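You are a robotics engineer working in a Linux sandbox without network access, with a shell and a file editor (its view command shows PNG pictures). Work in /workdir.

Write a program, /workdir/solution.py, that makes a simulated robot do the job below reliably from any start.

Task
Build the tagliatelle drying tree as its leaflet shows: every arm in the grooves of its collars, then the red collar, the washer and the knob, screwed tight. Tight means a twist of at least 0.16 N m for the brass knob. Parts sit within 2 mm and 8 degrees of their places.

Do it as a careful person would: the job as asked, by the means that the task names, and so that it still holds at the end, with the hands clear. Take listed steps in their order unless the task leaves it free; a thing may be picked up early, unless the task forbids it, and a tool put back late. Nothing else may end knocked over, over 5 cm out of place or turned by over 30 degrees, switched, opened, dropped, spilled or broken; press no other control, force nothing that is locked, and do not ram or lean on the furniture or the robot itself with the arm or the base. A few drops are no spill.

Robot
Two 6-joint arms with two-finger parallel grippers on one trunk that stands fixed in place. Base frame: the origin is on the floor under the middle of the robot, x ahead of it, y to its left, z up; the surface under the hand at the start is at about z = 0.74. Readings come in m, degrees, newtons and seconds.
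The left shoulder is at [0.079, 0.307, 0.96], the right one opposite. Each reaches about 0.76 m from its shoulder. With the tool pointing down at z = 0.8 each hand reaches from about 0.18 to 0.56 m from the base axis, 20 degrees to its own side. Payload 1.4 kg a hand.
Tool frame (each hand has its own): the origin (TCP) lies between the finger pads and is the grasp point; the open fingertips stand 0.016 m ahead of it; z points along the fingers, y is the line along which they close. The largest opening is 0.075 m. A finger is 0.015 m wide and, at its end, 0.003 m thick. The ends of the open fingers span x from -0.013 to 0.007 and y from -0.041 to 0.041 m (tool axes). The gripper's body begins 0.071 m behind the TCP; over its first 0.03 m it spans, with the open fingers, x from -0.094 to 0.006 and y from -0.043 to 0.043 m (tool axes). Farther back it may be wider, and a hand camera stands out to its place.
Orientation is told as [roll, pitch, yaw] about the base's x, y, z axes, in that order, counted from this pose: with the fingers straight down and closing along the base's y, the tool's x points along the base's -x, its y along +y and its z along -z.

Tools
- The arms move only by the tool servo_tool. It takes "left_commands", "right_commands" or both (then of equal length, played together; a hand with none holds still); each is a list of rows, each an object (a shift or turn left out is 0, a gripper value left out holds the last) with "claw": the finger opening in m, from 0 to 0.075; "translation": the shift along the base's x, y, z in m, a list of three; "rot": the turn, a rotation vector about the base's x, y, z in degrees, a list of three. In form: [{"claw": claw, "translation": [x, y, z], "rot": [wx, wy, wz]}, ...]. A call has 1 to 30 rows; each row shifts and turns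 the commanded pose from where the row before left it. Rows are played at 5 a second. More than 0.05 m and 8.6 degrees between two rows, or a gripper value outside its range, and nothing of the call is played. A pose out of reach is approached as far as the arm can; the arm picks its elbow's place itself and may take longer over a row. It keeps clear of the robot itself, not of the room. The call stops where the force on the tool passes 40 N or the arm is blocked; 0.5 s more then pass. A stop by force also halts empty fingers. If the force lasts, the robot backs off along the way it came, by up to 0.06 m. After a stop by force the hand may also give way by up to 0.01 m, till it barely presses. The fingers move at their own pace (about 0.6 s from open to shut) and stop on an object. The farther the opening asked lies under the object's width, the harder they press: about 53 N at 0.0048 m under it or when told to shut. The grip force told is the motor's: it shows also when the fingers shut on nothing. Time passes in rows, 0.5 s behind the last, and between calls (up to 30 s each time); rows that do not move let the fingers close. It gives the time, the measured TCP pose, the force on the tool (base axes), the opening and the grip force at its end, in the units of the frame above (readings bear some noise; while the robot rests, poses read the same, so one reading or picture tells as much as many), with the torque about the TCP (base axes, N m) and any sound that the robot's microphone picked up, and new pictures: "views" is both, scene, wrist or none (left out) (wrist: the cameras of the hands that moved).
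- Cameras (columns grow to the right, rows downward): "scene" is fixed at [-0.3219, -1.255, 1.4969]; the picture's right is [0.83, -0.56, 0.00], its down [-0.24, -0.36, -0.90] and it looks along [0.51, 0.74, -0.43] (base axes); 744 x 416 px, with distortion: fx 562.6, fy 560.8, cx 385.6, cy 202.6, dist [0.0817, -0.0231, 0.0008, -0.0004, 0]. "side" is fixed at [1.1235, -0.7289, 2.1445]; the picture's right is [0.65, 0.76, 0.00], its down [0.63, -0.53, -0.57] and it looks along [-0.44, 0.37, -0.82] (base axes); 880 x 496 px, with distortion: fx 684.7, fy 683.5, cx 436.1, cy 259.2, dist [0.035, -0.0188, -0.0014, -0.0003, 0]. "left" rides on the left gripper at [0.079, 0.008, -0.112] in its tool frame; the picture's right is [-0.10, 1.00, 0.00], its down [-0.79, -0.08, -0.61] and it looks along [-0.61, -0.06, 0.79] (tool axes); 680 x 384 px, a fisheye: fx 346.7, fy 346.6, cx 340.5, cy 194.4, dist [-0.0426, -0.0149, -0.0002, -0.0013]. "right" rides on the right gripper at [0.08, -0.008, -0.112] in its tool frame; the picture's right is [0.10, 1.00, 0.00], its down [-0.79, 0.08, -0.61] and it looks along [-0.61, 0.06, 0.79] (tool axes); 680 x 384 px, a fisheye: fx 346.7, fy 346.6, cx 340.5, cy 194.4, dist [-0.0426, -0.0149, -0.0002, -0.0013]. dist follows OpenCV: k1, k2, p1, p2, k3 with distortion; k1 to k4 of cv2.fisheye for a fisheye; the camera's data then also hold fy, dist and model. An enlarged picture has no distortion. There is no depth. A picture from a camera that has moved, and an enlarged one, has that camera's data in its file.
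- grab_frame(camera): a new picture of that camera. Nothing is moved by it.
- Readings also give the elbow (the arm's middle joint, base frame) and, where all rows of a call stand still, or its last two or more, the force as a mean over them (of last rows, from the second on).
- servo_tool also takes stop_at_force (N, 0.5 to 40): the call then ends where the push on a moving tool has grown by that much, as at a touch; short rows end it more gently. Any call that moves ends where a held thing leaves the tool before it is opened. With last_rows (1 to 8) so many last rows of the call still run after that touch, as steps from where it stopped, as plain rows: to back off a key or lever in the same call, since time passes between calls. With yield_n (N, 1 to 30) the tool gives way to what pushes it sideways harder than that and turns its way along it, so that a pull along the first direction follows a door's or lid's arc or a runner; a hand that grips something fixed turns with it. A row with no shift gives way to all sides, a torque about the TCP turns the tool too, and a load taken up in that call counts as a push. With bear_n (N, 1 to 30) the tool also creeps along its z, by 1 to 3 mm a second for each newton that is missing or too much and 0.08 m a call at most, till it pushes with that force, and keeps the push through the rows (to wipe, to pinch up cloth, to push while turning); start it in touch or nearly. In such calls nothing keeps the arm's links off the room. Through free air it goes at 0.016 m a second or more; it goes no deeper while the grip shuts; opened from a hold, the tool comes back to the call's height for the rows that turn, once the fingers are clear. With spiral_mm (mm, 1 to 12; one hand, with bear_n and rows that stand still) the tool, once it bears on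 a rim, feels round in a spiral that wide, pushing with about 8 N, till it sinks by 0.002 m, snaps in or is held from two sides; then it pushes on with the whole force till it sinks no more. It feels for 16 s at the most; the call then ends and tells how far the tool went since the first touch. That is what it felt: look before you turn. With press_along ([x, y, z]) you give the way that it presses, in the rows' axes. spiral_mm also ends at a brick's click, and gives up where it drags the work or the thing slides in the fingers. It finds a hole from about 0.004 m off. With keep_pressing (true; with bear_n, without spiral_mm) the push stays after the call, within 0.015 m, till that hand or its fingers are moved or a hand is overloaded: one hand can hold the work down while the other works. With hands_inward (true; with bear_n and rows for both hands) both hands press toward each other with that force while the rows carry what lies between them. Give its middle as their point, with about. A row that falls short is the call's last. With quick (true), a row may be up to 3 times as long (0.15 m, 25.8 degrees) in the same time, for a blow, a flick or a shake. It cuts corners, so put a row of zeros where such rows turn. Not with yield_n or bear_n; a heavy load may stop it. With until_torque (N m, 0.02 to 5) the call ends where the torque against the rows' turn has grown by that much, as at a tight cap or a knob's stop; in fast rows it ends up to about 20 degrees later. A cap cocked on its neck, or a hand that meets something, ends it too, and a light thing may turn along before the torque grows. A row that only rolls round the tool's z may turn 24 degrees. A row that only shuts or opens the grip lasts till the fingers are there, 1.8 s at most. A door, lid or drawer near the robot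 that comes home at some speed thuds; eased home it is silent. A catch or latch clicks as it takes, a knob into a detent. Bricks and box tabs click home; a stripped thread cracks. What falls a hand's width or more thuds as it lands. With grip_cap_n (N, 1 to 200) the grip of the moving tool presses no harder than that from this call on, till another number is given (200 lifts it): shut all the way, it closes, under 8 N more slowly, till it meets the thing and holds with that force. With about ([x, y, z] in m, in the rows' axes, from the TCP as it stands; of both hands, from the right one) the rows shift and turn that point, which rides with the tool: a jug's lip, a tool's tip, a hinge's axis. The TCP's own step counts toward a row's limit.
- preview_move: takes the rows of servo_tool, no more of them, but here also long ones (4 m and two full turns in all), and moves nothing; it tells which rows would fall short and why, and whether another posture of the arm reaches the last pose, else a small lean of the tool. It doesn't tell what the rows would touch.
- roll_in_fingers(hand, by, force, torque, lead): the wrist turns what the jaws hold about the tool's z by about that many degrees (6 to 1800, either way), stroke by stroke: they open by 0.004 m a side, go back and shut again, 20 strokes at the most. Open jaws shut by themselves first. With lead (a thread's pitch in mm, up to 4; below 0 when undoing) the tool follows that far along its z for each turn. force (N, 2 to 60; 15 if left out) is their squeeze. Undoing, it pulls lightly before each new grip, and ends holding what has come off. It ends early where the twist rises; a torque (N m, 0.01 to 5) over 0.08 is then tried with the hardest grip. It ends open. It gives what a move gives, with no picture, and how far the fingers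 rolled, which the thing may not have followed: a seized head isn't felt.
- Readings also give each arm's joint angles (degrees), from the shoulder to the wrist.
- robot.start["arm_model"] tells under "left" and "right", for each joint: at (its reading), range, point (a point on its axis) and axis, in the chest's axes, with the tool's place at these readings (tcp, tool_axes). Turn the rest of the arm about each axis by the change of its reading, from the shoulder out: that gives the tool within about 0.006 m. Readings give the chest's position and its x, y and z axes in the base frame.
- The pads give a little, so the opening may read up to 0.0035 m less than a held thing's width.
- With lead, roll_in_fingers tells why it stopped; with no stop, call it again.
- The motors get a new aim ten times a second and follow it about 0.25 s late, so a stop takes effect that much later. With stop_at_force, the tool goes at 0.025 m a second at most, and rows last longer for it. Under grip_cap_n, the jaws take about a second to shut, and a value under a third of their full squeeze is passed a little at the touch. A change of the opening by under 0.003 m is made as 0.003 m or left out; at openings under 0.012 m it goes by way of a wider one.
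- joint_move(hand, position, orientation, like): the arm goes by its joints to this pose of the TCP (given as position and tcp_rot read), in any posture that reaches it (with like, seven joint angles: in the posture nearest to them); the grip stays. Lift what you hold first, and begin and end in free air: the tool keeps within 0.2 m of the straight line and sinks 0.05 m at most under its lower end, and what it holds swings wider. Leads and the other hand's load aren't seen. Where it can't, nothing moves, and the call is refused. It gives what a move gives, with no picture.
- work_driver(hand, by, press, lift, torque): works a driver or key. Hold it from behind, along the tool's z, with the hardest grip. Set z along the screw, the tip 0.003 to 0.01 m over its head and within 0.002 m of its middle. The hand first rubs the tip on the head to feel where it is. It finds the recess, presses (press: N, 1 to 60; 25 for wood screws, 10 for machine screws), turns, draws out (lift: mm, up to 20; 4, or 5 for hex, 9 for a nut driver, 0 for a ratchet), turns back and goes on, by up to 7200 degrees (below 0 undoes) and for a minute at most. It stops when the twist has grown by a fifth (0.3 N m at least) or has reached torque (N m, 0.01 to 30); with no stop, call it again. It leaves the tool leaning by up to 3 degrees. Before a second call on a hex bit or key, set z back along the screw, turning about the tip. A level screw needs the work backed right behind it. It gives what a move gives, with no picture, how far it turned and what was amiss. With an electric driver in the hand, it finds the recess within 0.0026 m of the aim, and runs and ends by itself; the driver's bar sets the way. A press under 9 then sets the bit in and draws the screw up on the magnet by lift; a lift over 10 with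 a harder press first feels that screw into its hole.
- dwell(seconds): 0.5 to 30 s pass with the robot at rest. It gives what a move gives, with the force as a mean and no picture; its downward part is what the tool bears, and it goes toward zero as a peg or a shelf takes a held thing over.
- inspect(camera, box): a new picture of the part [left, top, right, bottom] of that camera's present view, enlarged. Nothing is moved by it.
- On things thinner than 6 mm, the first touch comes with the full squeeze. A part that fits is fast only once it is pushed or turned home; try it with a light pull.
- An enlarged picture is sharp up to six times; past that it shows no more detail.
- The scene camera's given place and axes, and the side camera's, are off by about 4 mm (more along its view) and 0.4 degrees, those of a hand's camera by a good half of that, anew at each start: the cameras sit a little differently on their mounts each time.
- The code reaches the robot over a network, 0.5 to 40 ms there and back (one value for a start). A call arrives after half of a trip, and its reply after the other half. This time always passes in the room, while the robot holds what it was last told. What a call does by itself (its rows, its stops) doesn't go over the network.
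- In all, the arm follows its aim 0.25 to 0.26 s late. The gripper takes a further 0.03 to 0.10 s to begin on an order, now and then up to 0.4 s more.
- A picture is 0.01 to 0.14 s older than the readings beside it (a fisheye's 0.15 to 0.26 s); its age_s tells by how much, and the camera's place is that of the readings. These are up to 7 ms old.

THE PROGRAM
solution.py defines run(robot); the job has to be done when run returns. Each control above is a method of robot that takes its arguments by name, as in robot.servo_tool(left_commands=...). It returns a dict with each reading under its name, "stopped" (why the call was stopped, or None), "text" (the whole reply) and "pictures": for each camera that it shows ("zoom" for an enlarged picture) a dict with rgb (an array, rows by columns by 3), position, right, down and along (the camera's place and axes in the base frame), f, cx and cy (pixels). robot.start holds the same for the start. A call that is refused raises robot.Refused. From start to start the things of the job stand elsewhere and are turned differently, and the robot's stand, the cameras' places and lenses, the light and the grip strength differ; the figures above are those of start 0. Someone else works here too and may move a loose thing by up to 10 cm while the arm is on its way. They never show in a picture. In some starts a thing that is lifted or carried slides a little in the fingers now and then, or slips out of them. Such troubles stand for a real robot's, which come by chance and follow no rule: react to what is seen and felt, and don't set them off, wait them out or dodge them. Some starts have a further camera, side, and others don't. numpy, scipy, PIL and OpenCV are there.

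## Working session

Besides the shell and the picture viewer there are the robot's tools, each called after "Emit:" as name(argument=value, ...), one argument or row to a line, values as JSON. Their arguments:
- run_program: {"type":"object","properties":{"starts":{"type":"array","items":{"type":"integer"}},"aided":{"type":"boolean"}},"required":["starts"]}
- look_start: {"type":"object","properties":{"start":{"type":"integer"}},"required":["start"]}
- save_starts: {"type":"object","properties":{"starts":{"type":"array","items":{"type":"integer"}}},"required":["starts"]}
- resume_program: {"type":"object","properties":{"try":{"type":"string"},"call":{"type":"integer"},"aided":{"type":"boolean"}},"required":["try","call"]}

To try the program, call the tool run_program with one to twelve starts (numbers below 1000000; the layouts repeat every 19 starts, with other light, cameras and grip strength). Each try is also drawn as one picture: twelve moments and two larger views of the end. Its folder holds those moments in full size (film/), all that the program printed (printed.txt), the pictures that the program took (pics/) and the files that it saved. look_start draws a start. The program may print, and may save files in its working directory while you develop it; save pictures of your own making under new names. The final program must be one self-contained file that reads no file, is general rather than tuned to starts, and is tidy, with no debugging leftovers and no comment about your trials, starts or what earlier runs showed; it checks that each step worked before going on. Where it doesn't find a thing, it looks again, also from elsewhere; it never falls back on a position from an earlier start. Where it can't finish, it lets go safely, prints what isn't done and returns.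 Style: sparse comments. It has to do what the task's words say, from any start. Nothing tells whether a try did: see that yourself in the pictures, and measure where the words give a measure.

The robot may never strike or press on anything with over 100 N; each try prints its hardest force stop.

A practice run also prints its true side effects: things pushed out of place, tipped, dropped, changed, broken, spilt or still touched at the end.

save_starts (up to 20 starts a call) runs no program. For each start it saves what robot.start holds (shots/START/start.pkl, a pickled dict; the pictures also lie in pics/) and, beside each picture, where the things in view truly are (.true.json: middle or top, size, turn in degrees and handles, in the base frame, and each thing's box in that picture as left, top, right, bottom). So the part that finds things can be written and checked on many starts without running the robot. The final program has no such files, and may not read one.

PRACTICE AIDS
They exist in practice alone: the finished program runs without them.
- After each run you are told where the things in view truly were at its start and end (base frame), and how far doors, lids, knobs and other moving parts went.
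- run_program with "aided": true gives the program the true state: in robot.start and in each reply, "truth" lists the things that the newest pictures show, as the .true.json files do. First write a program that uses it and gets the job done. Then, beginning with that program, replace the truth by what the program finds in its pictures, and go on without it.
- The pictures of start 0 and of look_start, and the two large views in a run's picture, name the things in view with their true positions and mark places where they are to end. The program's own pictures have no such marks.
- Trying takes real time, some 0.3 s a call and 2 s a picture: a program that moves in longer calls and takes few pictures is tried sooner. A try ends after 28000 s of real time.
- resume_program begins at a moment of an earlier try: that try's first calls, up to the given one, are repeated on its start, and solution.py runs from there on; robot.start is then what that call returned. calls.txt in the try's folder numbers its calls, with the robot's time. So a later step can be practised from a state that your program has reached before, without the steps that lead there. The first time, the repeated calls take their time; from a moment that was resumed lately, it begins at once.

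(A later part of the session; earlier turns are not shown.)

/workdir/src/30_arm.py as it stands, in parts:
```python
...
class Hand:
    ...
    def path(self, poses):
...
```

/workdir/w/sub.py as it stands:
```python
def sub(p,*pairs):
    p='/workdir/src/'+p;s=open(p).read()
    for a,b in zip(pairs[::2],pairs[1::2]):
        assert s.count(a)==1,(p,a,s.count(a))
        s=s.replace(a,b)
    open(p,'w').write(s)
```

```bash
cd /workdir && head -8 runs/046_start116/log.txt | cut -c1-200; sed -n 578,590p runs/045_start116/calls.txt | tr '\n' ';'; echo; for d in runs/045_start* runs/046_start116; do echo "== $d"; grep stroke $d/log.txt | tail -3 | sed -E 's/^[0-9]+ [0-9]+s stroke //; s/\] (-?[0-9.]+) \[[^]]*\]/]/; s/0\.([0-9])([] ])/.\10\2/g; s/0\././g; s/\(\[[^]]*\], [-0-9.]*\), //' | cut -c1-170; done
```

```text
585 1272s top 0.84 trunk 0.75 above 8.15 yaw -0.5 off -29.7 [-0.6  -0.95 -0.13 -0.62  0.09 -0.51] | TRUE brass above 7 off ideal -40 tilt 0
586 1274s SETBACK the knob was not gripped on the rod
591 1283s check tree 0.76 [-0.37  0.93 -1.11] [('marble', [0.513, -0.041, 0.876], 0.74, -76.0, 0)]
591 1283s turn 0.79 0.80 -0.3
594 1293s top 0.80 trunk 0.74 above 8.18 yaw -0.8 off -29.9 [-0.68 -1.25  0.03 -0.83  0.15 -0.29] | TRUE brass above 7 off ideal -43 tilt 0
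596 1299s stroke [0.18] -inf [-0.35 -0.25  8.05 -0.82  0.28  1.48] ((1.006, 139.0), ([0.513, -0.041], -76.0), -105.0)
603 1313s stroke [0.14] -inf [-0.25 -0.09 -1.32  0.13  1.43  0.82] ((1.006, 35.0), ([0.513, -0.041], -76.0), -105.0)
610 1326s stroke [0.14] -inf [-0.67  0.19  0.84 -0.09  0.84  1.12] ((1.006, -67.0), ([0.513, -0.041], -76.0), -105.0)
578 1259.5 s servo_tool;579 1259.6 s inspect;580 1260.6 s servo_tool;581 1262.0 s servo_tool;582 1263.5 s servo_tool;583 1269.3 s servo_tool;584 1271.6 s servo_tool;585 1271.6 s inspect;586 1273.3 s servo_tool;587 1277.2 s servo_tool;588 1278.2 s servo_tool;589 1279.1 s servo_tool;590 1283.4 s servo_tool;
== runs/045_start107
[.13 .11 .13 .11 .10  .14 .12 .10  .07 .14 .12] ((.999, 85.0), 179.0)
[.09 .12 .09 .11 .11 .16 .15 .17 .22 .34 .34] ((.999, 44.0), 178.0)
[.42 .54] ((.999, 38.0), 178.0)
== runs/045_start110
[.13 .12 .11 .13 .11 .13 .09 .13 .13 .10  .10  .13] ((.999, -92.0), -28.0)
[.12 .15 .12 .15 .14 .12 .11 .15 .12 .10  .13 .12] ((.999, -14.0), -31.0)
[.11 .17 .10  .16 .25 .38 .44] ((.999, -163.0), -32.0)
== runs/045_start111
[.11 .13 .12 .10  .14 .15 .13 .14 .12 .10  .12 .17] ((.999, 14.0), -94.0)
[.15 .12 .13 .15 .12 .13 .11 .12 .11 .17 .13 .18] ((.999, -34.0), -10.0)
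[.31 .38 .49] ((.999, -43.0), -10.0)
== runs/045_start112
[.15 .08 .11 .14 .14 .13 .09 .12 .15 .10  .12 .16 .13 .15 .12 .12 .14 .14] ((.999, 175.0), -129.0)
[.10  .13 .10  .13 .08 .13 .13 .11 .12 .10  .11 .10  .13 .14 .12 .13 .17 .16] ((.999, 103.0), -13.0)
[.11 .07 .12 .13 .15 .10  .17 .16 .17 .20  .35 .50 ] ((.999, 56.0), -137.0)
== runs/045_start113
[.13 .11 .11 .14 .11 .11 .12 .16 .09 .16] ((.999, -53.0), 18.0)
[.15 .12 .13 .12 .12 .12 .16 .13 .14 .14] ((.999, -9.0), 177.0)
[.12 .13 .12 .12 .25 .28 .30  .30  .27 .46] ((.999, -119.0), 176.0)
== runs/045_start114
[.10  .14 .11 .15 .12 .08 .15 .10  .14 .15 .10  .14 .16 .13] ((.999, 85.0), -47.0)
[.15 .10  .12 .11 .07 .16 .15 .15 .14 .12 .13 .15 .15 .16] ((.999, 3.0), -49.0)
[.12 .14 .15 .11 .15 .15 .15 .16 .16 .54] ((.999, -4.0), -5.0)
== runs/045_start115
[.14 .14 .13 .14 .15 .09 .15 .14 .14 .14 .12 .17 .15 .16] ((.999, 164.0), -42.0)
[.18 .14 .16 .14 .11 .18 .13 .15 .15 .12 .15 .20  .16 .17] ((.999, 104.0), -43.0)
[.24 .34 .36 .64] ((.999, 88.0), -43.0)
== runs/045_start116
[.16 .15 .16 .11 .18 .13 .18 .16 .15 .15 .18 .14 .16 .17 .18] ((.998, -54.0), -114.0)
[.21 .19 .16 .16 .16 .14 .17 .17 .17 .18 .19 .23 .20  .21 .23] ((.998, -115.0), -115.0)
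[.21 .17 .20  .13 .21 .16 .21 .22 .22 .25 .23 .24 .64] ((.998, -164.0), -116.0)
== runs/045_start117
[.10  .10  .11 .12 .11 .15 .10  .13 .15 .14 .13 .11 .12 .13 .15 .09 .12 .13] ((.999, -37.0), -11.0)
[.07 .11 .13 .08 .13 .14 .12 .13 .12 .12 .13 .10  .12 .09 .10  .12 .14 .15] ((.999, -109.0), -111.0)
[.12 .08 .14 .15 .25 .34 .45] ((.999, -138.0), -113.0)
== runs/045_start118
[.10  .10  .09 .15 .11 .06 .11 .11 .13 .12 .13 .13 .10  .11] ((.999, -122.0), 157.0)
[.09 .12 .12 .13 .11 .09 .06 .13 .12 .14 .13 .11 .08 .11] ((.999, -178.0), 156.0)
[.10  .08 .10  .16 .11 .11 .10  .16 .21 .32 .32 .14 .11 .43] ((.999, 14.0), 153.0)
== runs/045_start119
[.12 .11 .10  .11 .10  .08 .14 .11 .12 .11 .12 .08] ((.999, 12.0), -91.0)
[.07 .10  .12 .12 .08 .10  .14 .08 .18 .12 .12 .13] ((.999, -34.0), -95.0)
[.15 .13 .14 .15 .14 .17 .20  .31 .41] ((.999, -68.0), -99.0)
== runs/045_start126
[.14 .09 .15 .13 .15 .16 .12 .18 .14 .20  .13] ((.998, -46.0), 174.0)
[.14 .17 .22 .18 .18 .13 .20  .15 .19 .16 .18] ((.998, -91.0), 173.0)
[.15 .16 .22 .21 .15 .15 .18 .23 .55] ((.998, -117.0), 173.0)
== runs/046_start116
[.11 .09 .13 .07 .12 .12 .14 .15 .09 .12 .09 .12 .16 .16 .16 .16 .14] ((.999, 94.0), -10.0)
[.11 .16 .13 .14 .12 .13 .11 .11 .11 .17 .17 .17 .16 .11 .15 .12 .16] ((.999, 28.0), -104.0)
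[.12 .17 .15 .15 .17 .23 .33 .16 .38] ((.999, 1.0), -106.0)
```

```bash
cd /workdir; ls; ls src; wc -l src/*; cat src/66_knob.py
```

```text
__pycache__
pics
runs
shots
solution.py
src
src_old1
src_old2
src_old3
src_old4
src_old5
src_old6
src_old7
start0
w
00_head.py
10_shape.py
20_view.py
30_arm.py
40_find.py
45_spot.py
50_tree.py
60_job.py
62_pick.py
64_stack.py
66_knob.py
68_end.py
   141 src/00_head.py
   167 src/10_shape.py
   201 src/20_view.py
   302 src/30_arm.py
   114 src/40_find.py
   116 src/45_spot.py
    84 src/50_tree.py
   258 src/60_job.py
   237 src/62_pick.py
   259 src/64_stack.py
   181 src/66_knob.py
    80 src/68_end.py
  2140 total

    # ------------------------------------------------------------ the knob

    def start_knob(self, hand):
        """Sets the held knob on the rod's tip and gives it a first turn."""
        tree, top = self.tree, self.tree.tip + UP * 20 * MM
        middle = self.facing_yaw(hand, top)
        first = self.nearest_yaw(hand, top, middle + 45 * DEG)
        last = self.nearest_yaw(hand, tree.tip, middle - 65 * DEG)
        for aside in ASIDES:
            self.hover(hand, first)
            hand.lower_shoulder(self.line_up(hand, first, aside) + 0.7 * DEG)
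            self.park(hand.other)
            height = (hand.tool @ hand.load[1])[2, 3] - 3 * MM
            self.glide(hand, (height, first), (height, last))
            view = self.look_at_load(hand, around(tree.tip, 28 * MM, -70 * MM, 0))
            T = self.feel_load(hand, view)
            offset = T[:3, 3] - tree.sight_tip(view, [(KNOB.shape, T)])[0]
            say('knob started', offset * 1e3, truth('knob'))  # dev
            if offset[2] < -3 * MM and length(offset[:2]) < 6 * MM:
                tree.newest = pose(tree.tip + UP * offset[2])
                return self.let_go(hand)
            self.glide(hand, (height + 3 * MM, first), (top[2], first))
            tree.newest = None
        raise Setback("the knob did not take the thread")

    def swing_range(self, hand, other_tool):
        """The widest run of headings, clockwise, through which the hand can turn the knob."""
        tree, obstacles = self.tree, apply(other_tool, HAND_CLOUD)
        headings = hand.radial(tree.place) + np.arange(56, -57, -4) * DEG
        fits = lambda T: hand.reaches(T) and hand.clearance(T, obstacles, 0.06) > 20 * MM
        good = [all(fits(knob_grip(place, heading)) for place in (tree.seat, tree.tip)) for heading in headings]
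        runs = [[heading for _, heading in run] for ok, run in groupby(zip(good, headings), lambda pair: pair[0]) if ok]
        return max(runs, key=len, default=[])

    def brace_angle(self, level):
        """The turn at which an arm is braced. The lower one stands farther on, for the play in the grooves above it."""
        return self.tree.yaw + TWIST * level / 2 + (0.5 + TOP_ARM - level) * DEG

    def brace_poses(self, hand):
        """Poses in which shut fingers stand just off the leading side of a top arm, with its level and the way to it."""
        tree, options = self.tree, []
        for rank, end, swing, lean in product((0, 1), (0, np.pi), (0, -20, -40, 20), (42, 52, 62)):
            level = TOP_ARM - 2 * rank
            middle, out = tree.place + UP * tree.height(level), self.brace_angle(level) + end
            place = middle + flat(out) * BRACE_RADIUS + UP * 6 * MM
            heading = hand.radial(place) + swing * DEG
            near = abs(wrap(out - hand.other.radial(tree.place) - np.pi, 2 * np.pi))
            cost = 3 * max(110 * DEG - near, 0) + rank + abs(wrap(heading - out)) / 2 + (swing / 60 + lean / 30)
            options.append((cost, pose(place, tool_axes(heading, lean * DEG)), level, upright(middle, out)))
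        for _, T, level, arm in sorted(options, key=lambda option: option[0]):
            way = arm[:3, 1]
            poses = [shifted(T, -way * back * MM) for back in range(12, 40)]
            T = next((T for T in poses if hand.clearance(T, apply(arm, ARM.cloud), 0) > 0), T)
            before = shifted(T, -way * 16 * MM)
            if (hand.reaches(T) and hand.reaches(backed_off(before, 10 * MM, 35 * MM))
                    and hand.clearance(before, tree.cloud(), 0) > 5 * MM and len(self.swing_range(hand.other, T)) > 9):
                say('brace', _, (T[:3, 3] - tree.place) * 1e3, heading_of(T) / DEG, np.arccos(-T[2, 2]) / DEG)  # dev
                yield before, level, way

    def arm_turn(self, hand, level):
        """How far an arm stands beyond its brace angle; NaN if it does not show."""
        view = hand.look()
        others = self.tree.shapes(self.tree.sight(view).T)
        _, guess = others.pop(level + 1)
        seen = fit_part(view, ARM, guess, spread(0.5, 0.7, 3), others)
        snap('armturn', view, [(ARM.shape, seen.T)])  # dev
        say(f'arm turn {seen.support:.2f} {wrap(yaw_of(seen.T) - self.brace_angle(level)) / DEG:.1f} true', [round(wrap(t[3] * DEG - self.brace_angle(level)) / DEG, 1) for t in truth('drying arm') if abs(t[2] - guess[2, 3]) < 0.008], hand.reading[:3, 3] * 1e3)  # dev
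        return wrap(yaw_of(seen.T) - self.brace_angle(level)) if seen.support > 0.5 else np.nan

    def brace(self, hand):
        """Keeps the arms from being dragged round by the knob. Returns the braced arm's level and the way to it.

        The fingers go on till the arm is seen to move, and then as far as gives it its brace angle.
        """
        for before, level, way in self.brace_poses(hand):
            hand.travel(backed_off(before, 10 * MM, 35 * MM), self.obstacles(), 0)
            before = shifted(before, self.seen_shift(hand.look()))
            hand.move(before, speed=0.04, rest=2)
            start = angle = self.arm_turn(hand, level)
            for push in np.arange(6, 31, 6) * MM:
                if angle < start + 1.2 * DEG:
                    hand.move(shifted(before, way * push), speed=0.02, rest=2)
                    angle = self.arm_turn(hand, level)
            if angle > start + 1.2 * DEG:
                T = shifted(hand.tool, -way * BRACE_RADIUS * angle)
                hand.move(T, speed=0.02, rest=2)
                hand.settle(T, MM, 2 * DEG, 2)
                return level, way
            self.unbrace(hand, way)
        raise Setback("the arms cannot be braced")

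    def unbrace(self, hand, way):
        aside = shifted(hand.tool, -way * 12 * MM)
        hand.move(aside, backed_off(aside, 10 * MM, 35 * MM), speed=0.05, rest=2)

    def swing(self, hand, heading):
        """Takes the open fingers round the knob in an arch that keeps them off the red collar."""
        start, place = heading_of(hand.tool), self.tree.newest[:3, 3]
        shares = np.linspace(0, 1, int(abs(heading - start) / (7 * DEG)) + 3)[1:]
        poses = [knob_grip(place + UP * 6 * MM * np.sin(np.pi * s), start + (heading - start) * s) for s in shares]
        hand.follow(hand.eased(hand.path(poses)), rest=2)
        hand.settle(poses[-1], 2.2 * MM, 2 * DEG, 2)

    def knob_gap(self, hand):
        """How far the knob still has to go down."""
        tree = self.tree
        self.sight_top(hand.look(around(tree.seat, 45 * MM, -60 * MM, 40 * MM)))
        if tree.newest is None:
            raise Setback("the knob is not on the rod")
        return tree.newest[2, 3] - tree.seat[2]

    def stroke(self, hand, headings, idle):
        """Grips and turns the knob, with one halt for each torque in idle, which a loose knob would read as.

        Returns the readings and whether they tell of a tight knob. The grip slips before the thread can strip.
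        """
        hand.fingers(0, 42)
        if not hand.holds(KNOB):
            raise Setback("the knob was not gripped on the rod")
        torques, tight = [], False
        for part in np.array_split(headings[1:], len(idle)):
            hand.follow(hand.path(knob_grip(self.tree.newest[:3, 3], heading) for heading in part), rest=2, free=False)
            torques.append(hand.torque)
            twist = np.subtract(torques, idle[:len(torques)])
            tight = np.maximum(twist - 0.12, 0).sum() > 0.25
            if tight:
                self.twist = twist.max()
                break
        say('stroke', np.array(torques), twist[-1].round(2), mmdeg(gap(hand.tool, knob_grip(self.tree.newest[:3, 3], part[-1]))), knob_truth())  # dev
        hand.relax()
        hand.fingers(0.06)
        self.tree.newest = shifted(self.tree.newest, UP * PITCH * (part[-1] - headings[0]) / (2 * np.pi))
        self.swing(hand, headings[0])
        return torques, tight

    def run_down(self, hand):
        """Spins the knob down to just over the washer. Returns the torque that this reads as."""
        tree, torques = self.tree, []
        self.park(hand.other)
        headings = self.swing_range(hand, hand.other.tool)[::2]
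        if len(headings) < 5:
            raise Setback("the knob cannot be reached on the rod")
        grip = knob_grip(tree.newest[:3, 3], headings[0])
        hand.travel(backed_off(grip, 20 * MM, 25 * MM), self.obstacles(), 0.06)
        hand.move(backed_off(grip, 0, 8 * MM), grip, speed=0.04, rest=2)
        advance = PITCH * (headings[0] - headings[-1]) / (2 * np.pi)
        for _ in range(10):
            way = self.knob_gap(hand) - 1.3 * MM
            if way < 0:
                return np.median(torques or 0.15)
            for _ in range(int(np.clip(way / advance, 1, 2 * MM / advance))):
                torques += self.stroke(hand, headings, [np.inf])[0]
        raise Setback("the knob does not run down")

    def tighten(self, hand, idle):
        helper = hand.other
        level, way = self.brace(helper)
        post, headings = helper.q, self.swing_range(hand, helper.tool)
        self.swing(hand, headings[0])
        readings = [np.full(len(headings) - 1, idle)]
        for _ in range(20):
            helper.hold(post)
            torques, tight = self.stroke(hand, headings, np.median(readings[-5:], 0))
            if tight:
                break
            readings.append(torques)
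        dragged = self.arm_turn(helper, level) < -4.5 * DEG
        self.unbrace(helper, way)
        if dragged:
            raise Setback("the knob has dragged the arms round")
        if not tight or self.knob_gap(hand) > 1.3 * MM:
            raise Setback("the knob did not come tight")
        self.tree.accept()
        self.withdraw(hand, 20 * MM, 35 * MM)

    def add_knob(self):
        if self.tree.newest is None:
            self.start_knob(self.fetch(KNOB))
            checkpoint(self, 'started')  # dev
        self.tighten(self.right, self.run_down(self.right))
```

```bash
cd /workdir; cat src/30_arm.py; cat src/68_end.py; cat w/final.py; cat w/mk.sh; cat w/x3.py
```

```text
# ---------------------------------------------------------------- arms

JOINTS = [0, 1, 3, 4, 5, 6]
STILL = {"translation": [0, 0, 0]}
DEAD_BAND = np.array([0.3, 0.9, 0.75, 0.75, 0.6, 0.5]) * DEG
BACKLASH = np.array([0.11, 0.04, 0.02, 0.02, 0.11, 0.08]) * DEG
# The elbow stays short of straight and of folded.
LOWEST, HIGHEST = np.radians([[-140, -26, 24, -180, 0, -180], [140, 180, 166, 180, 180, 180]])
SPARE_LOW, SPARE_HIGH = np.radians([[2, 4, 10, 2, 2, 2], [2, 2, 4, 2, 2, 2]])
# What the readings miss: base shift, base tilt, joint offsets, sag per N m, gripper shift and turn.
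ERROR_MEAN = np.r_[np.zeros(5), np.zeros(6), np.array([0, 0.03, 0, 0.35, 0.6, 0]) * DEG, np.zeros(6)]
ERROR_SPREAD = np.r_[[15 * MM] * 3, [1 * DEG] * 2, np.array([0.5, 0.7, 0.5, 3, 3, 3]) * DEG,
                     np.array([0.01, 0.03, 0.06, 0.12, 0.25, 0.01]) * DEG, [0.8 * MM] * 3, [0.2 * DEG] * 3]


class Chain:
    """An arm's kinematics, as read by the motors and as calibrated."""

    def __init__(self, model, chest):
        self.home = np.radians(model["at"])[JOINTS]
        low, high = np.radians(model["range"])[JOINTS].T
        self.low, self.high = np.maximum(low + 2 * DEG, LOWEST), np.minimum(high - 2 * DEG, HIGHEST)
        self.points = np.array(model["point"])[JOINTS] + chest
        self.axes = unit(np.array(model["axis"])[JOINTS])
        self.tool = pose(np.add(model["tcp"], chest), turn(turn_of(np.transpose(model["tool_axes"]))))
        self.error = ERROR_MEAN.copy()

    def links(self, q):
        R, t, axes, points = np.eye(3), np.zeros(3), [], []
        for axis, point, step in zip(self.axes, self.points, turn(self.axes * (q - self.home)[:, None])):
            axes.append(R @ axis)
            points.append(R @ point + t)
            R = R @ step
            t = points[-1] - R @ point
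        return pose(t, R) @ self.tool, np.array(axes), np.array(points)

    def nominal(self, q):
        return self.links(q)[0]

    def jacobian(self, q):
        T, axes, points = self.links(q)
        return np.vstack([np.cross(axes, T[:3, 3] - points).T, axes.T])

    def weight_torques(self, q):
        T, axes, p = self.links(q)
        masses = np.array([0, 1.2, 1.0, 0.45, 0.4, 0.6])
        centres = np.vstack([(p[:4] + p[1:5]) / 2, p[5], apply(T, [-0.044, 0, -0.08])])
        moment = np.cumsum((masses[:, None] * centres)[::-1], 0)[::-1] - np.cumsum(masses[::-1])[::-1, None] * p
        return (axes * np.cross(moment, -9.81 * UP)).sum(1)

    def true(self, q, error=None):
        e = self.error if error is None else error
        T = shifted(self.nominal(q + e[5:11] + e[11:17] * self.weight_torques(q)), -self.points[0])
        return pose(self.points[0] + e[:3], turn([e[3], e[4], 0])) @ T @ pose(e[17:20], turn(e[20:23]))

    def headroom(self, T):
        """The camera's distance from the plate that carries the arm, and from the arm's foot."""
        x, _, z = apply(T, [0.08, 0, -0.112]) - self.points[0]
        return x - 0.125 + max(z, 0)

    def solve(self, T, q=None):
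        """Joint angles that truly give T, or None."""
        if self.headroom(T) < 10 * MM:
            return None
        if q is None:
            q = np.array([bearing(T[:3, 3] - self.points[0]) * self.axes[0, 2], 0.6, 1.6, 0.3, 1.57, 0])
        scale = np.array([1, 1, 1, 0.2, 0.2, 0.2])
        for _ in range(25):
            miss = gap(T, self.true(q)) * scale
            if length(miss) < 0.02 * MM:
                return q
            J = self.jacobian(q) * scale[:, None]
            step = np.linalg.solve(J.T @ J + 2e-5 * np.eye(6), J.T @ miss)
            q = np.clip(q + step * min(1, 0.4 / np.abs(step).max()), self.low, self.high)
        return None


class Hand:
    """One arm with its gripper and camera. Its commands make up for the joints' friction."""

    def __init__(self, robot, side):
        self.robot, self.side = robot, side
        self.chain = Chain(robot.start["arm_model"][side], np.array(robot.start["chest position"]))
        self.shoulder = self.chain.points[0]
        self.read(robot.start)
        self.lens = robot.start["pictures"][side]
        axes = np.transpose([self.lens[name] for name in ("right", "down", "along")])
        self.mount = inverse(self.reading) @ pose(self.lens["position"], turn(turn_of(axes)))
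        self.aim = self.reading
        self.way = np.zeros(6)
        self.bias, self.band = np.zeros(6), DEAD_BAND.copy()
        self.adrift = False
        self.load = self.other = None

    def read(self, reply):
        value = lambda name: np.array(reply[f"{self.side}_{name}"], float)
        axes = Rotation.from_euler("xyz", value("tcp_rot"), degrees=True).as_matrix() @ tool_axes(0, 0)
        self.reading = pose(value("position"), axes)
        self.opening, self.torque = float(value("opening")), value("moment")[2]
        self.force = value("force")  # dev
        q = np.radians(value("joint angles"))[JOINTS]
        weight = np.array([8, 8, 8, 0.8, 0.8, 0.8])
        J = self.chain.jacobian(q) * weight[:, None]
        self.q = q + np.linalg.solve(J.T @ J + np.eye(6), J.T @ (weight * gap(self.reading, self.chain.nominal(q))))

    @property
    def joints(self):
        return self.q - BACKLASH * self.way

    @property
    def tool(self):
        return self.chain.true(self.joints)

    def holds(self, kind):
        return -3.8 * MM < self.opening - kind.width < 1.3 * MM

    def radial(self, place):
        return bearing(place - self.shoulder)

    def reaches(self, T):
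        chain = self.chain
        q = None if chain.headroom(T) < 18 * MM else chain.solve(T)
        return q is not None and all(q > chain.low + SPARE_LOW) and all(q < chain.high - SPARE_HIGH)

    def play(self, rows, **options):
        for k in range(0, len(rows), 30):
            reply = self.robot.servo_tool(**{self.side + "_commands": rows[k:k + 30]}, **options)
            self.read(reply)
            self.other.read(reply)
            if reply["stopped"] or "out of reach" in reply["text"]:
                for hand in (self, self.other):
                    hand.aim, hand.bias, hand.adrift = hand.reading, np.zeros(6), True
                raise Setback(f"the {self.side} hand fell short: {reply['stopped'] or 'out of reach'}")
        return reply

    def rows_to(self, aim):
        step, self.aim = gap(aim, self.aim), aim
        count = int(max(length(step[:3]) / 0.048, length(step[3:]) / (8.3 * DEG))) + 1
        return [{"translation": (step[:3] / count).tolist(), "rot": np.degrees(step[3:] / count).tolist()}
                for _ in range(count)]

    def follow(self, path, rest=0, claw=None, free=True, **options):
        """Plays joint targets, one a row. A joint with next to no way to go is left inside its dead band."""
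        path = np.array(path)
        anchor, rows = self.joints, []
        driven = np.abs(path - anchor).max(0) > 0.1 * DEG
        for q in path:
            away = driven & (np.abs(q - anchor) > 0.1 * DEG)
            self.way, anchor = np.where(away, np.sign(q - anchor), self.way), np.where(away, q, anchor)
            goal = np.where(driven, q + BACKLASH * self.way, self.q)
            rows += self.rows_to(self.chain.nominal(goal + self.bias + self.band * self.way * driven))
        if claw is not None:
            rows[0]["claw"] = float(claw)
        reply = self.play(rows + [STILL] * rest, **options)
        if free and rest:
            short = np.clip(goal - self.q, -DEAD_BAND, DEAD_BAND) * driven
            self.bias += 0.15 * short
            self.band = np.clip(self.band + 0.15 * short * self.way, 0.5 * DEAD_BAND, 2 * DEAD_BAND)
        return reply

    def path(self, poses):
        path, q = [], self.joints
        for T in poses:
            q = self.chain.solve(T, q)
            if q is None:
                raise Setback(f"the {self.side} hand cannot reach {T[:3, 3].round(3)}")
            path.append(q)
        return path

    def eased(self, path):
        return [*path[:-1], 0.75 * path[-1] + 0.25 * [self.joints, *path][-2], path[-1]]

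    def move(self, *targets, speed=0.18, **options):
        """Goes in straight lines through the targets."""
        poses, T = [], self.tool
        for target in targets:
            step = gap(target, T)
            count = int(max(length(step[:3]), 0.3 * length(step[3:])) / (0.2 * speed)) + 1
            poses += [nudged(T, step * k / count) for k in range(1, count + 1)]
            T = target
        path = self.path(poses)
        return self.follow(self.eased(path) if length(step[:3]) / count > 0.008 else path, **options)

    def clearance(self, T, obstacles, opening, q=None, load=None):
        """The distance of gripper, camera, forearm and load from obstacle points and the table."""
        local = apply(inverse(T), obstacles)
        near = local[length(local) < 0.25]
        stalk = apply(T, np.linspace(self.mount[:3, 3], [0, 0, -0.125], 5))
        balls = [(stalk[0], 16 * MM)] + [(p, 9 * MM) for p in stalk[1:]]
        if q is not None:
            joints = self.chain.links(q)[2]
            balls += [(p, 45 * MM) for p in [*joints[4:], *np.linspace(joints[3], joints[2], 6)[:4]]]
        room = [min(length(obstacles - p).min(), p[2] - TABLE) - radius for p, radius in balls]
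        room.append(self.chain.headroom(T))
        if len(near):
            room.append(gripper_shape(round(opening, 3)).distance(near - UP * 1.5 * MM))
            if load:
                room.append(load[0].shape.distance(apply(inverse(load[1]), near)))
        if load:
            room.append(load[0].lowest(T @ load[1]) - TABLE)
        return min(room)

    def standpoint(self, place, heading, lean, obstacles):
        """The pose nearest to a place, back along the heading, that is in reach and has room."""
        poses = (pose(place - flat(heading) * back, tool_axes(heading, lean)) for back in np.arange(0, 0.2, 0.01))
        return next((T for T in poses if self.reaches(T) and self.clearance(T, obstacles, 0.075) > 15 * MM), None)

    def route(self, target, obstacles, opening):
        """Joint targets from here to a pose, by way of backed-off poses where something is in between."""
        ends = [self.joints, self.path([target])[0]]
        room = lambda q: self.clearance(self.chain.true(q), obstacles, opening, q, self.load)
        need = min(25 * MM, 0.8 * min(map(room, ends)) - 0.5 * MM)
        backed = [[], []]
        for nodes, q in zip(backed, ends):
            T = self.chain.true(q)
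            for back, up, out in [(0, 0, 0), (0, 0.04, 0), (0.04, 0.05, 0), (0, 0.12, 0), (0.08, 0.12, 0.04),
                                  (0.14, 0.03, 0), (0.12, 0.05, 0.12), (0.15, 0.2, 0.1), (0.24, 0.05, 0.08)]:
                shift = UP * up - flat(self.radial(T[:3, 3])) * back + [0, np.sign(self.shoulder[1]) * out, 0]
                nodes.append(self.chain.solve(shifted(T, shift), q))
        ways = [[ends[0], a, b, ends[1]] for a, b in product(*backed) if a is not None and b is not None]
        span = lambda a, b: length((b - a) * [0.5, 0.5, 0.35, 0.25, 0.25, 0.15])
        rooms = {}

        def leg(a, b):
            key = a.tobytes() + b.tobytes()
            if key not in rooms:
                rooms[key] = min(room(q) - need - min(0.3 * span(q, ends[0]), 0.3 * span(q, ends[1]), 25 * MM - need)
                                 for q in np.linspace(a, b, int(span(a, b) / 0.015) + 2))
            return rooms[key]

        ways.sort(key=lambda way: sum(map(span, way, way[1:])))
        best = next((way for way in ways if all(leg(a, b) >= 0 for a, b in zip(way, way[1:]))), None)
        best = best or max(ways, key=lambda way: min(map(leg, way, way[1:])))
        return [q for a, b in zip(best, best[1:]) if span(a, b) > 0.1 * MM
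                for q in np.linspace(a, b, int(span(a, b) / 0.04) + 3)[1:]]

    def travel(self, target, obstacles, claw=None):
        path = self.route(target, obstacles, max(self.opening, claw or 0)) or [self.joints]
        return self.follow(self.eased(path), rest=2, claw=claw)

    def settle(self, target, shift=0.6 * MM, angle=0.6 * DEG, tries=5):
        goal = self.path([target])
        for _ in range(tries):
            miss = gap(target, self.tool)
            if length(miss[:3] * [1, 1, 0.5]) < shift and length(miss[3:]) < angle:
                return True
            self.follow(goal, rest=2)
        return False

    def offset(self, point, place):
        """The joint steps of shoulder and wrist that would bring a point of the tool to a place."""
        now, T = apply(self.tool, point), self.tool
        J = (lever(now - T[:3, 3]) @ self.chain.jacobian(self.joints))[:3]
        step = np.zeros(6)
        step[[1, 3, 4]] = np.linalg.solve(J[:, [1, 3, 4]], place - now)
        return step

    def nudge(self, step, moving):
        """Small joint steps. Joints stick, so each is shaken into place with a fading swing."""
        goal, rows = self.q + step * moving, []
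        for swing in (2.8, -2.4, 2.1, -1.85, 1.6, -1.4, 1.2, -1.0, 0):
            rows += self.rows_to(self.chain.nominal(goal + self.bias + swing * DEAD_BAND * moving)) + [STILL]
        self.way = self.way * ~moving
        self.play(rows)
        self.bias += np.where(moving, 0.4, 1) * np.clip(goal - self.q, -2 * DEG, 2 * DEG)

    def regain_aim(self):
        """After a stop the commanded pose is only roughly known; a shaken arm comes to rest on it."""
        if self.adrift:
            self.nudge(np.zeros(6), np.ones(6, bool))
            self.aim, self.bias, self.adrift = self.reading, np.zeros(6), False

    def lower_shoulder(self, angle):
        self.follow([self.joints + [0, angle * k / 6, 0, 0, 0, 0] for k in range(1, 7)], rest=2, free=False)

    def relax(self):
        self.follow([self.joints], rest=1, free=False)

    def hold(self, q):
        """Resting joints creep toward their aim; this aim leads them back to q."""
        self.play(self.rows_to(self.chain.nominal(q + self.bias + np.clip(2 * (q - self.q), -DEAD_BAND, DEAD_BAND))))

    def fingers(self, opening, force=None):
        cap = {} if force is None else {"grip_cap_n": force}
        return self.play([{"claw": float(opening)}], **cap)

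    def look(self, points=None):
        """An enlarged picture around the points, or a wide one of what lies ahead of the fingers."""
        camera, box = self.tool @ self.mount, [140, 0, 540, 60]
        if points is not None:
            p = apply(inverse(camera), points)
            angle = np.arctan2(length(p[:, :2]), p[:, 2])
            radius = self.lens["f"] * angle * np.polyval([*self.lens["dist"][::-1], 1], angle ** 2)
            at = unit(p[:, :2]) * radius[:, None] + [self.lens["cx"], self.lens["cy"]]
            low = np.clip(at.min(0), [60, 0], [540, 300])
            box = np.r_[low, np.clip(at.max(0), low + 60, [620, 384])].astype(int).tolist()
        picture = self.robot.inspect(camera=self.side, box=box)["pictures"]["zoom"]
        view = View(picture["rgb"], picture["f"], [picture["cx"], picture["cy"]], camera)
        view.joints = self.joints
        view.opening = self.opening  # dev
        view.blockers = [(gripper_shape(self.opening), self.tool)]
        return view

    # ------------------------------------------------------------ when a step fails

    def free(self, hand):
        """Takes a hand out of whatever it was doing, and empties it."""
        hand.play([STILL])
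        if hand.load and (self.tree.newest is not None or not hand.holds(hand.load[0])):
            self.unsure = True
            self.dropped.add(hand.load[0])
            self.let_go(hand)
        elif hand.load:
            self.withdraw(hand, 0, 40 * MM)
            hand.regain_aim()
            self.put_back(hand)
        elif hand.opening < 0.07 or hand.adrift:
            if hand.opening > 5 * MM:
                hand.relax()
                hand.fingers(min(max(hand.opening, 0.03) + 0.015, 0.075))
            self.withdraw(hand, 25 * MM, 40 * MM)
        hand.regain_aim()

    def recover(self):
        """Frees the hands and finds out anew where the tree is and what is on the rod."""
        for hand in self.hands:
            self.free(hand)
        if self.tree is not None and self.tree.level < len(STEPS):
            self.park(self.left)
            self.check_tree(self.right)
            if self.unsure and self.check_top(self.right):
                self.tree.accept()
            self.unsure = False

    def persist(self, step, done=None, patience=4):
        trouble = None
        while patience > 0:
            patience -= 1
            try:
                if trouble:
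                    self.recover()
                    if done is not None and done():
                        return
                trouble = None
                step()
                checkpoint(self, step.__name__ + str(self.tree.level))  # dev
                if done is None or done():
                    return
            except (Setback, np.linalg.LinAlgError) as setback:
                say('SETBACK', setback)  # dev
                trouble = setback
                if isinstance(setback, Missing):
                    patience, self.unsure = patience - 6, True
        raise trouble or Setback("it would not go into its place")

    def stand_clear(self):
        for step, hand in product((self.free, self.park), self.hands):
            with suppress(Setback, np.linalg.LinAlgError):
                if self.tree is not None:
                    step(hand)

    def build(self):
        self.persist(self.ready_right_hand)
        self.persist(self.ready_left_hand)
        self.stack()

    def stack(self):
        while (level := self.tree.level) < len(STEPS):
            self.persist(self.add_knob if STEPS[level] is KNOB else self.add_part, lambda: self.tree.level > level, 14)


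def run(robot):
    job = Job(robot)
    try:
        job.build()
    except (Setback, np.linalg.LinAlgError, robot.Refused) as setback:
        missing = STEPS[job.tree.level if job.tree else 0:]
        print(f"Not finished: {setback}. Not yet in place: {', '.join(kind.name for kind in missing)}.")
    else:
        print(f"The tree is built; its knob took a twist of {job.twist:.2f} N m.")
    finally:
        job.stand_clear()
import glob,re,ast,sys
parts=[]
for f in sorted(glob.glob('/workdir/src/[0-8]*.py')):
    t=''.join(l for l in open(f) if not l.rstrip().endswith('# dev')).strip('\n')
    parts.append(('\n' if t.startswith('    ') else '\n\n')+t+'\n')
s=''.join(parts).lstrip('\n')
s=re.sub(r'\n{4,}','\n\n\n',s)
open('/workdir/solution.py','w').write(s)
tree=ast.parse(s)
import builtins,collections
used=collections.Counter();defined=set()
for n in ast.walk(tree):
    if isinstance(n,ast.Name):
        if isinstance(n.ctx,ast.Load): used[n.id]+=1
        else: defined.add(n.id)
    elif isinstance(n,ast.Attribute):
        if isinstance(n.ctx,ast.Load): used['.'+n.attr]+=1
        else: defined.add('.'+n.attr)
    elif isinstance(n,(ast.FunctionDef,ast.ClassDef)): defined.add(n.name)
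    elif isinstance(n,ast.arg): defined.add(n.arg)
    elif isinstance(n,ast.alias): defined.add(n.asname or n.name)
    elif isinstance(n,ast.ExceptHandler) and n.name: defined.add(n.name)
print('undefined',[u for u in used if u[0]!='.' and u not in defined and not hasattr(builtins,u)])
print('unused',[d for d in defined if not used[d] and not used['.'+d]])
for fn in ast.walk(tree):
    if isinstance(fn,ast.FunctionDef):
        st={n.id for n in ast.walk(fn) if isinstance(n,ast.Name) and isinstance(n.ctx,ast.Store)}|{a.arg for a in fn.args.args}
        ld={n.id for n in ast.walk(fn) if isinstance(n,ast.Name) and isinstance(n.ctx,ast.Load)}
        if st-ld-{'_','self'}: print('unused in',fn.name,st-ld-{'_','self'})
L=s.split('\n');print(len(L),'lines;',sum(len(l)>120 for l in L),'over 120')
if len(sys.argv)>1:
    for l in L:
        if len(l)>120: print(len(l),l)
#!/bin/bash
cd /workdir; : > solution.py
for f in src/[0-8]*.py w/dev.py "$@"; do cat $f >> solution.py; printf '\n\n' >> solution.py; done
python3 -m py_compile solution.py
def run(robot): guarded(robot,_run)
```

```bash
cd /workdir; for d in runs/045_* runs/046_*; do echo $d; grep "^.*stroke" $d/log.txt | tail -2 | cut -c1-260; done; cat w/t32.py
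```

```text
runs/045_start107
757 1571s stroke [0.09 0.12 0.09 0.11 0.11 0.16 0.15 0.17 0.22 0.34 0.34] 0.23 [ 1.    2.09  1.85 -0.52 -0.59  1.25] ((0.999, 44.0), ([0.489, -0.09], -152.0), 178.0)
763 1579s stroke [0.42 0.54] 0.44 [-0.76  1.86  0.33  0.36 -0.42  1.12] ((0.999, 38.0), ([0.489, -0.09], -152.0), 178.0)
runs/045_start110
856 1668s stroke [0.12 0.15 0.12 0.15 0.14 0.12 0.11 0.15 0.12 0.1  0.13 0.12] -0.01 [-1.67  0.86 -0.09  0.01  0.26  0.07] ((0.999, -140.0), ([0.477, 0.018], 177.0), -31.0)
867 1683s stroke [0.11 0.17 0.1  0.16 0.25 0.38 0.44] 0.33 [-1.84  0.66  1.09  0.37 -0.37  1.64] ((0.999, -163.0), ([0.477, 0.018], 177.0), -32.0)
runs/045_start111
755 1550s stroke [0.15 0.12 0.13 0.15 0.12 0.13 0.11 0.12 0.11 0.17 0.13 0.18] 0.06 [-0.11  1.03  0.82  0.12 -0.46  0.83] ((0.999, -34.0), ([0.509, -0.025], 109.0), -100.0)
762 1560s stroke [0.31 0.38 0.49] 0.37 [-0.48  1.54  2.53  0.71 -0.97  1.54] ((0.999, -43.0), ([0.509, -0.025], 109.0), -100.0)
runs/045_start112
768 1574s stroke [0.1  0.13 0.1  0.13 0.08 0.13 0.13 0.11 0.12 0.1  0.11 0.1  0.13 0.14 0.12 0.13 0.17 0.16] 0.02 [ 0.13  0.66 -0.19 -0.5   0.02  0.28] ((0.999, 103.0), ([0.48, 0.004], 76.0), -130.0)
784 1595s stroke [0.11 0.07 0.12 0.13 0.15 0.1  0.17 0.16 0.17 0.2  0.35 0.5 ] 0.36 [ 0.2   0.64  1.33 -0.05 -0.44  0.98] ((0.999, 56.0), ([0.48, 0.004], 76.0), -137.0)
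runs/045_start113
838 1685s stroke [0.15 0.12 0.13 0.12 0.12 0.12 0.16 0.13 0.14 0.14] 0.01 [ 1.17 -0.17  0.68 -0.48 -0.11  0.82] ((0.999, -90.0), ([0.511, -0.048], 25.0), 177.0)
852 1702s stroke [0.12 0.13 0.12 0.12 0.25 0.28 0.3  0.3  0.27 0.46] 0.32 [ 1.91  0.37  2.02 -0.19 -0.67  2.05] ((0.999, -119.0), ([0.511, -0.048], 25.0), 176.0)
runs/045_start114
734 1576s stroke [0.15 0.1  0.12 0.11 0.07 0.16 0.15 0.15 0.14 0.12 0.13 0.15 0.15 0.16] 0.04 [ 0.89 -0.65 -0.29 -0.22 -0.88  0.44] ((0.999, 30.0), ([0.451, -0.124], 159.0), -49.0)
748 1594s stroke [0.12 0.14 0.15 0.11 0.15 0.15 0.15 0.16 0.16 0.54] 0.4 [ 0.15 -0.42 -0.22 -0.17 -1.09  1.07] ((0.999, -4.0), ([0.451, -0.124], 159.0), -50.0)
runs/045_start115
775 1577s stroke [0.18 0.14 0.16 0.14 0.11 0.18 0.13 0.15 0.15 0.12 0.15 0.2  0.16 0.17] 0.06 [-0.7   0.69 -0.46  0.07  0.12 -0.35] ((0.999, 104.0), ([0.473, -0.089], 173.0), -43.0)
783 1588s stroke [0.24 0.34 0.36 0.64] 0.5 [-0.72  1.74  0.65  0.36 -0.59  0.66] ((0.999, 88.0), ([0.473, -0.089], 173.0), -43.0)
runs/045_start116
870 1732s stroke [0.21 0.19 0.16 0.16 0.16 0.14 0.17 0.17 0.17 0.18 0.19 0.23 0.2  0.21 0.23] 0.09 [-1.45  0.65 -0.83 -0.13  0.3  -0.24] ((0.998, -115.0), ([0.513, -0.041], -76.0), -115.0)
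887 1753s stroke [0.21 0.17 0.2  0.13 0.21 0.16 0.21 0.22 0.22 0.25 0.23 0.24 0.64] 0.48 [-0.09  1.37  0.15 -0.86  0.08  1.25] ((0.998, -164.0), ([0.513, -0.041], -77.0), -116.0)
runs/045_start117
874 1821s stroke [0.07 0.11 0.13 0.08 0.13 0.14 0.12 0.13 0.12 0.12 0.13 0.1  0.12 0.09 0.1  0.12 0.14 0.15] 0.01 [-1.09  1.09  0.19 -0.33  0.21 -0.32] ((0.999, -109.0), ([0.454, -0.12], 93.0), -111.0)
885 1835s stroke [0.12 0.08 0.14 0.15 0.25 0.34 0.45] 0.34 [-0.8   2.65  0.59  0.35 -0.05  0.6 ] ((0.999, -138.0), ([0.454, -0.12], 93.0), -113.0)
runs/045_start118
795 1656s stroke [0.09 0.12 0.12 0.13 0.11 0.09 0.06 0.13 0.12 0.14 0.13 0.11 0.08 0.11] 0.0 [-0.31 -0.25  1.11 -0.22 -0.13  0.46] ((0.999, -178.0), ([0.499, -0.013], -177.0), 156.0)
813 1678s stroke [0.1  0.08 0.1  0.16 0.11 0.11 0.1  0.16 0.21 0.32 0.32 0.14 0.11 0.43] 0.32 [ 0.31  0.04  0.37 -0.46 -0.43  1.6 ] ((0.999, 140.0), ([0.499, -0.013], -177.0), 153.0)
runs/045_start119
748 1523s stroke [0.07 0.1  0.12 0.12 0.08 0.1  0.14 0.08 0.18 0.12 0.12 0.13] 0.04 [-0.67  0.39  0.33  0.08 -0.47  0.62] ((0.999, -34.0), ([0.497, -0.022], -66.0), -95.0)
761 1540s stroke [0.15 0.13 0.14 0.15 0.14 0.17 0.2  0.31 0.41] 0.29 [-1.34  0.34  0.78  0.4  -0.59  1.74] ((0.999, -68.0), ([0.497, -0.022], -66.0), -99.0)
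runs/045_start126
810 1662s stroke [0.14 0.17 0.22 0.18 0.18 0.13 0.2  0.15 0.19 0.16 0.18] 0.05 [0.28 1.58 0.57 0.27 0.29 0.06] ((0.998, -91.0), ([0.489, -0.09], -152.0), 173.0)
823 1679s stroke [0.15 0.16 0.22 0.21 0.15 0.15 0.18 0.23 0.55] 0.38 [ 1.16  2.57  1.    0.09 -0.54  1.69] ((0.998, -117.0), ([0.489, -0.09], -152.0), 173.0)
runs/046_start116
843 1713s stroke [0.11 0.16 0.13 0.14 0.12 0.13 0.11 0.11 0.11 0.17 0.17 0.17 0.16 0.11 0.15 0.12 0.16] 0.02 [-1.91  0.59  0.48 -0.41  0.42  1.12] ((0.999, 28.0), ([0.514, -0.041], -76.0), -104.0)
857 1731s stroke [0.12 0.17 0.15 0.15 0.17 0.23 0.33 0.16 0.38] 0.27 [-0.64  1.28 -1.6  -0.5   0.11  1.56] ((0.999, 1.0), ([0.514, -0.04], -76.0), -106.0)
import pickle,numpy as np,glob,re,sys
for d in sorted(sum((glob.glob(f'runs/{x}_start*') for x in sys.argv[1:]),[])):
    try: txt=open(d+'/log.txt').read();L=pickle.load(open(d+'/log.pkl','rb'))
    except Exception: continue
    b=re.findall(r'^(\d+) \d+s brace \S+ \[.* (\d+)\. *\]',txt,re.M)
    if not b: continue
    n0=int(b[-1][0]);S=[(n,k,r) for n,a,k,r in L if n>n0 and a=='servo_tool']
    i=next(i for i,(n,k,r) in enumerate(S) if 'right_commands' in k)
    last=max(j for j,(n,k,r) in enumerate(S) if 'right_commands' in k and abs(r['right_opening']-0.034)<.005)
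    a,z=S[i-1][2],S[last][2]
    P=np.array([r['left_position'] for n,k,r in S[i-1:last+1]])
    t=z.get('truth') or [];f=[x['yaw'] for x in t if 'marble' in x['name']]
    w=lambda x:(x+90)%180-90
    def offs(t):
        up=sorted([x for x in t if 'arm' in x['name'] and 'tray' not in x['name'] and x['centre'][2]>.92 or 'red' in x['name']],key=lambda x:x['centre'][2])
        return [round(w(x['yaw']-f[0]-30*min(5,round((x['centre'][2]-.862)/.0238)))) for x in up] if f else None
    print(d[5:],b[-1][1],f"{z['time_s']-a['time_s']:.0f}s",'drift',((P[-1]-P[0])*1e3).round(1),'zrange',((P[:,2]-P[0,2])*1e3).min().round(1),((P[:,2]-P[0,2])*1e3).max().round(1),'joints',(np.array(z['left_joint angles'])-a['left_joint angles']).round(1)[[0,1,3,4,5,6]],offs(a.get('truth') or []),offs(t))
```

```bash
cd /workdir; python3 - <<'E'
import sys; sys.path.insert(0,'w')
from sub import sub
sub('66_knob.py', "tight = np.maximum(twist - 0.12, 0).sum() > 0.25\n", "tight = twist[-1] > 0.24 and np.maximum(twist - 0.12, 0).sum() > 0.25\n")
E
grep -n "tight =" src/66_knob.py; python3 w/final.py v; cp -r src src_old8; w/mk.sh w/x3.py
```

```text
121:        torques, tight = [], False
126:            tight = twist[-1] > 0.24 and np.maximum(twist - 0.12, 0).sum() > 0.25
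164:            torques, tight = self.stroke(hand, headings, np.median(readings[-5:], 0))
undefined []
unused ['__init__', '_']
2102 lines; 1 over 120
121         """Poses in which shut fingers stand just off the leading side of a top arm, with its level and the way to it."""
```

```bash
cd /workdir; python3 - <<'E'
import sys; sys.path.insert(0,'w')
from sub import sub
sub('66_knob.py', "Poses in which shut fingers stand just off the leading side of a top arm, with its level and the way to it.", "Poses that put shut fingers just off the leading side of a top arm, with its level and the way to it.")
E
python3 w/final.py v; w/mk.sh w/x3.py
```

```text
undefined []
unused ['__init__', '_']
2102 lines; 0 over 120
```

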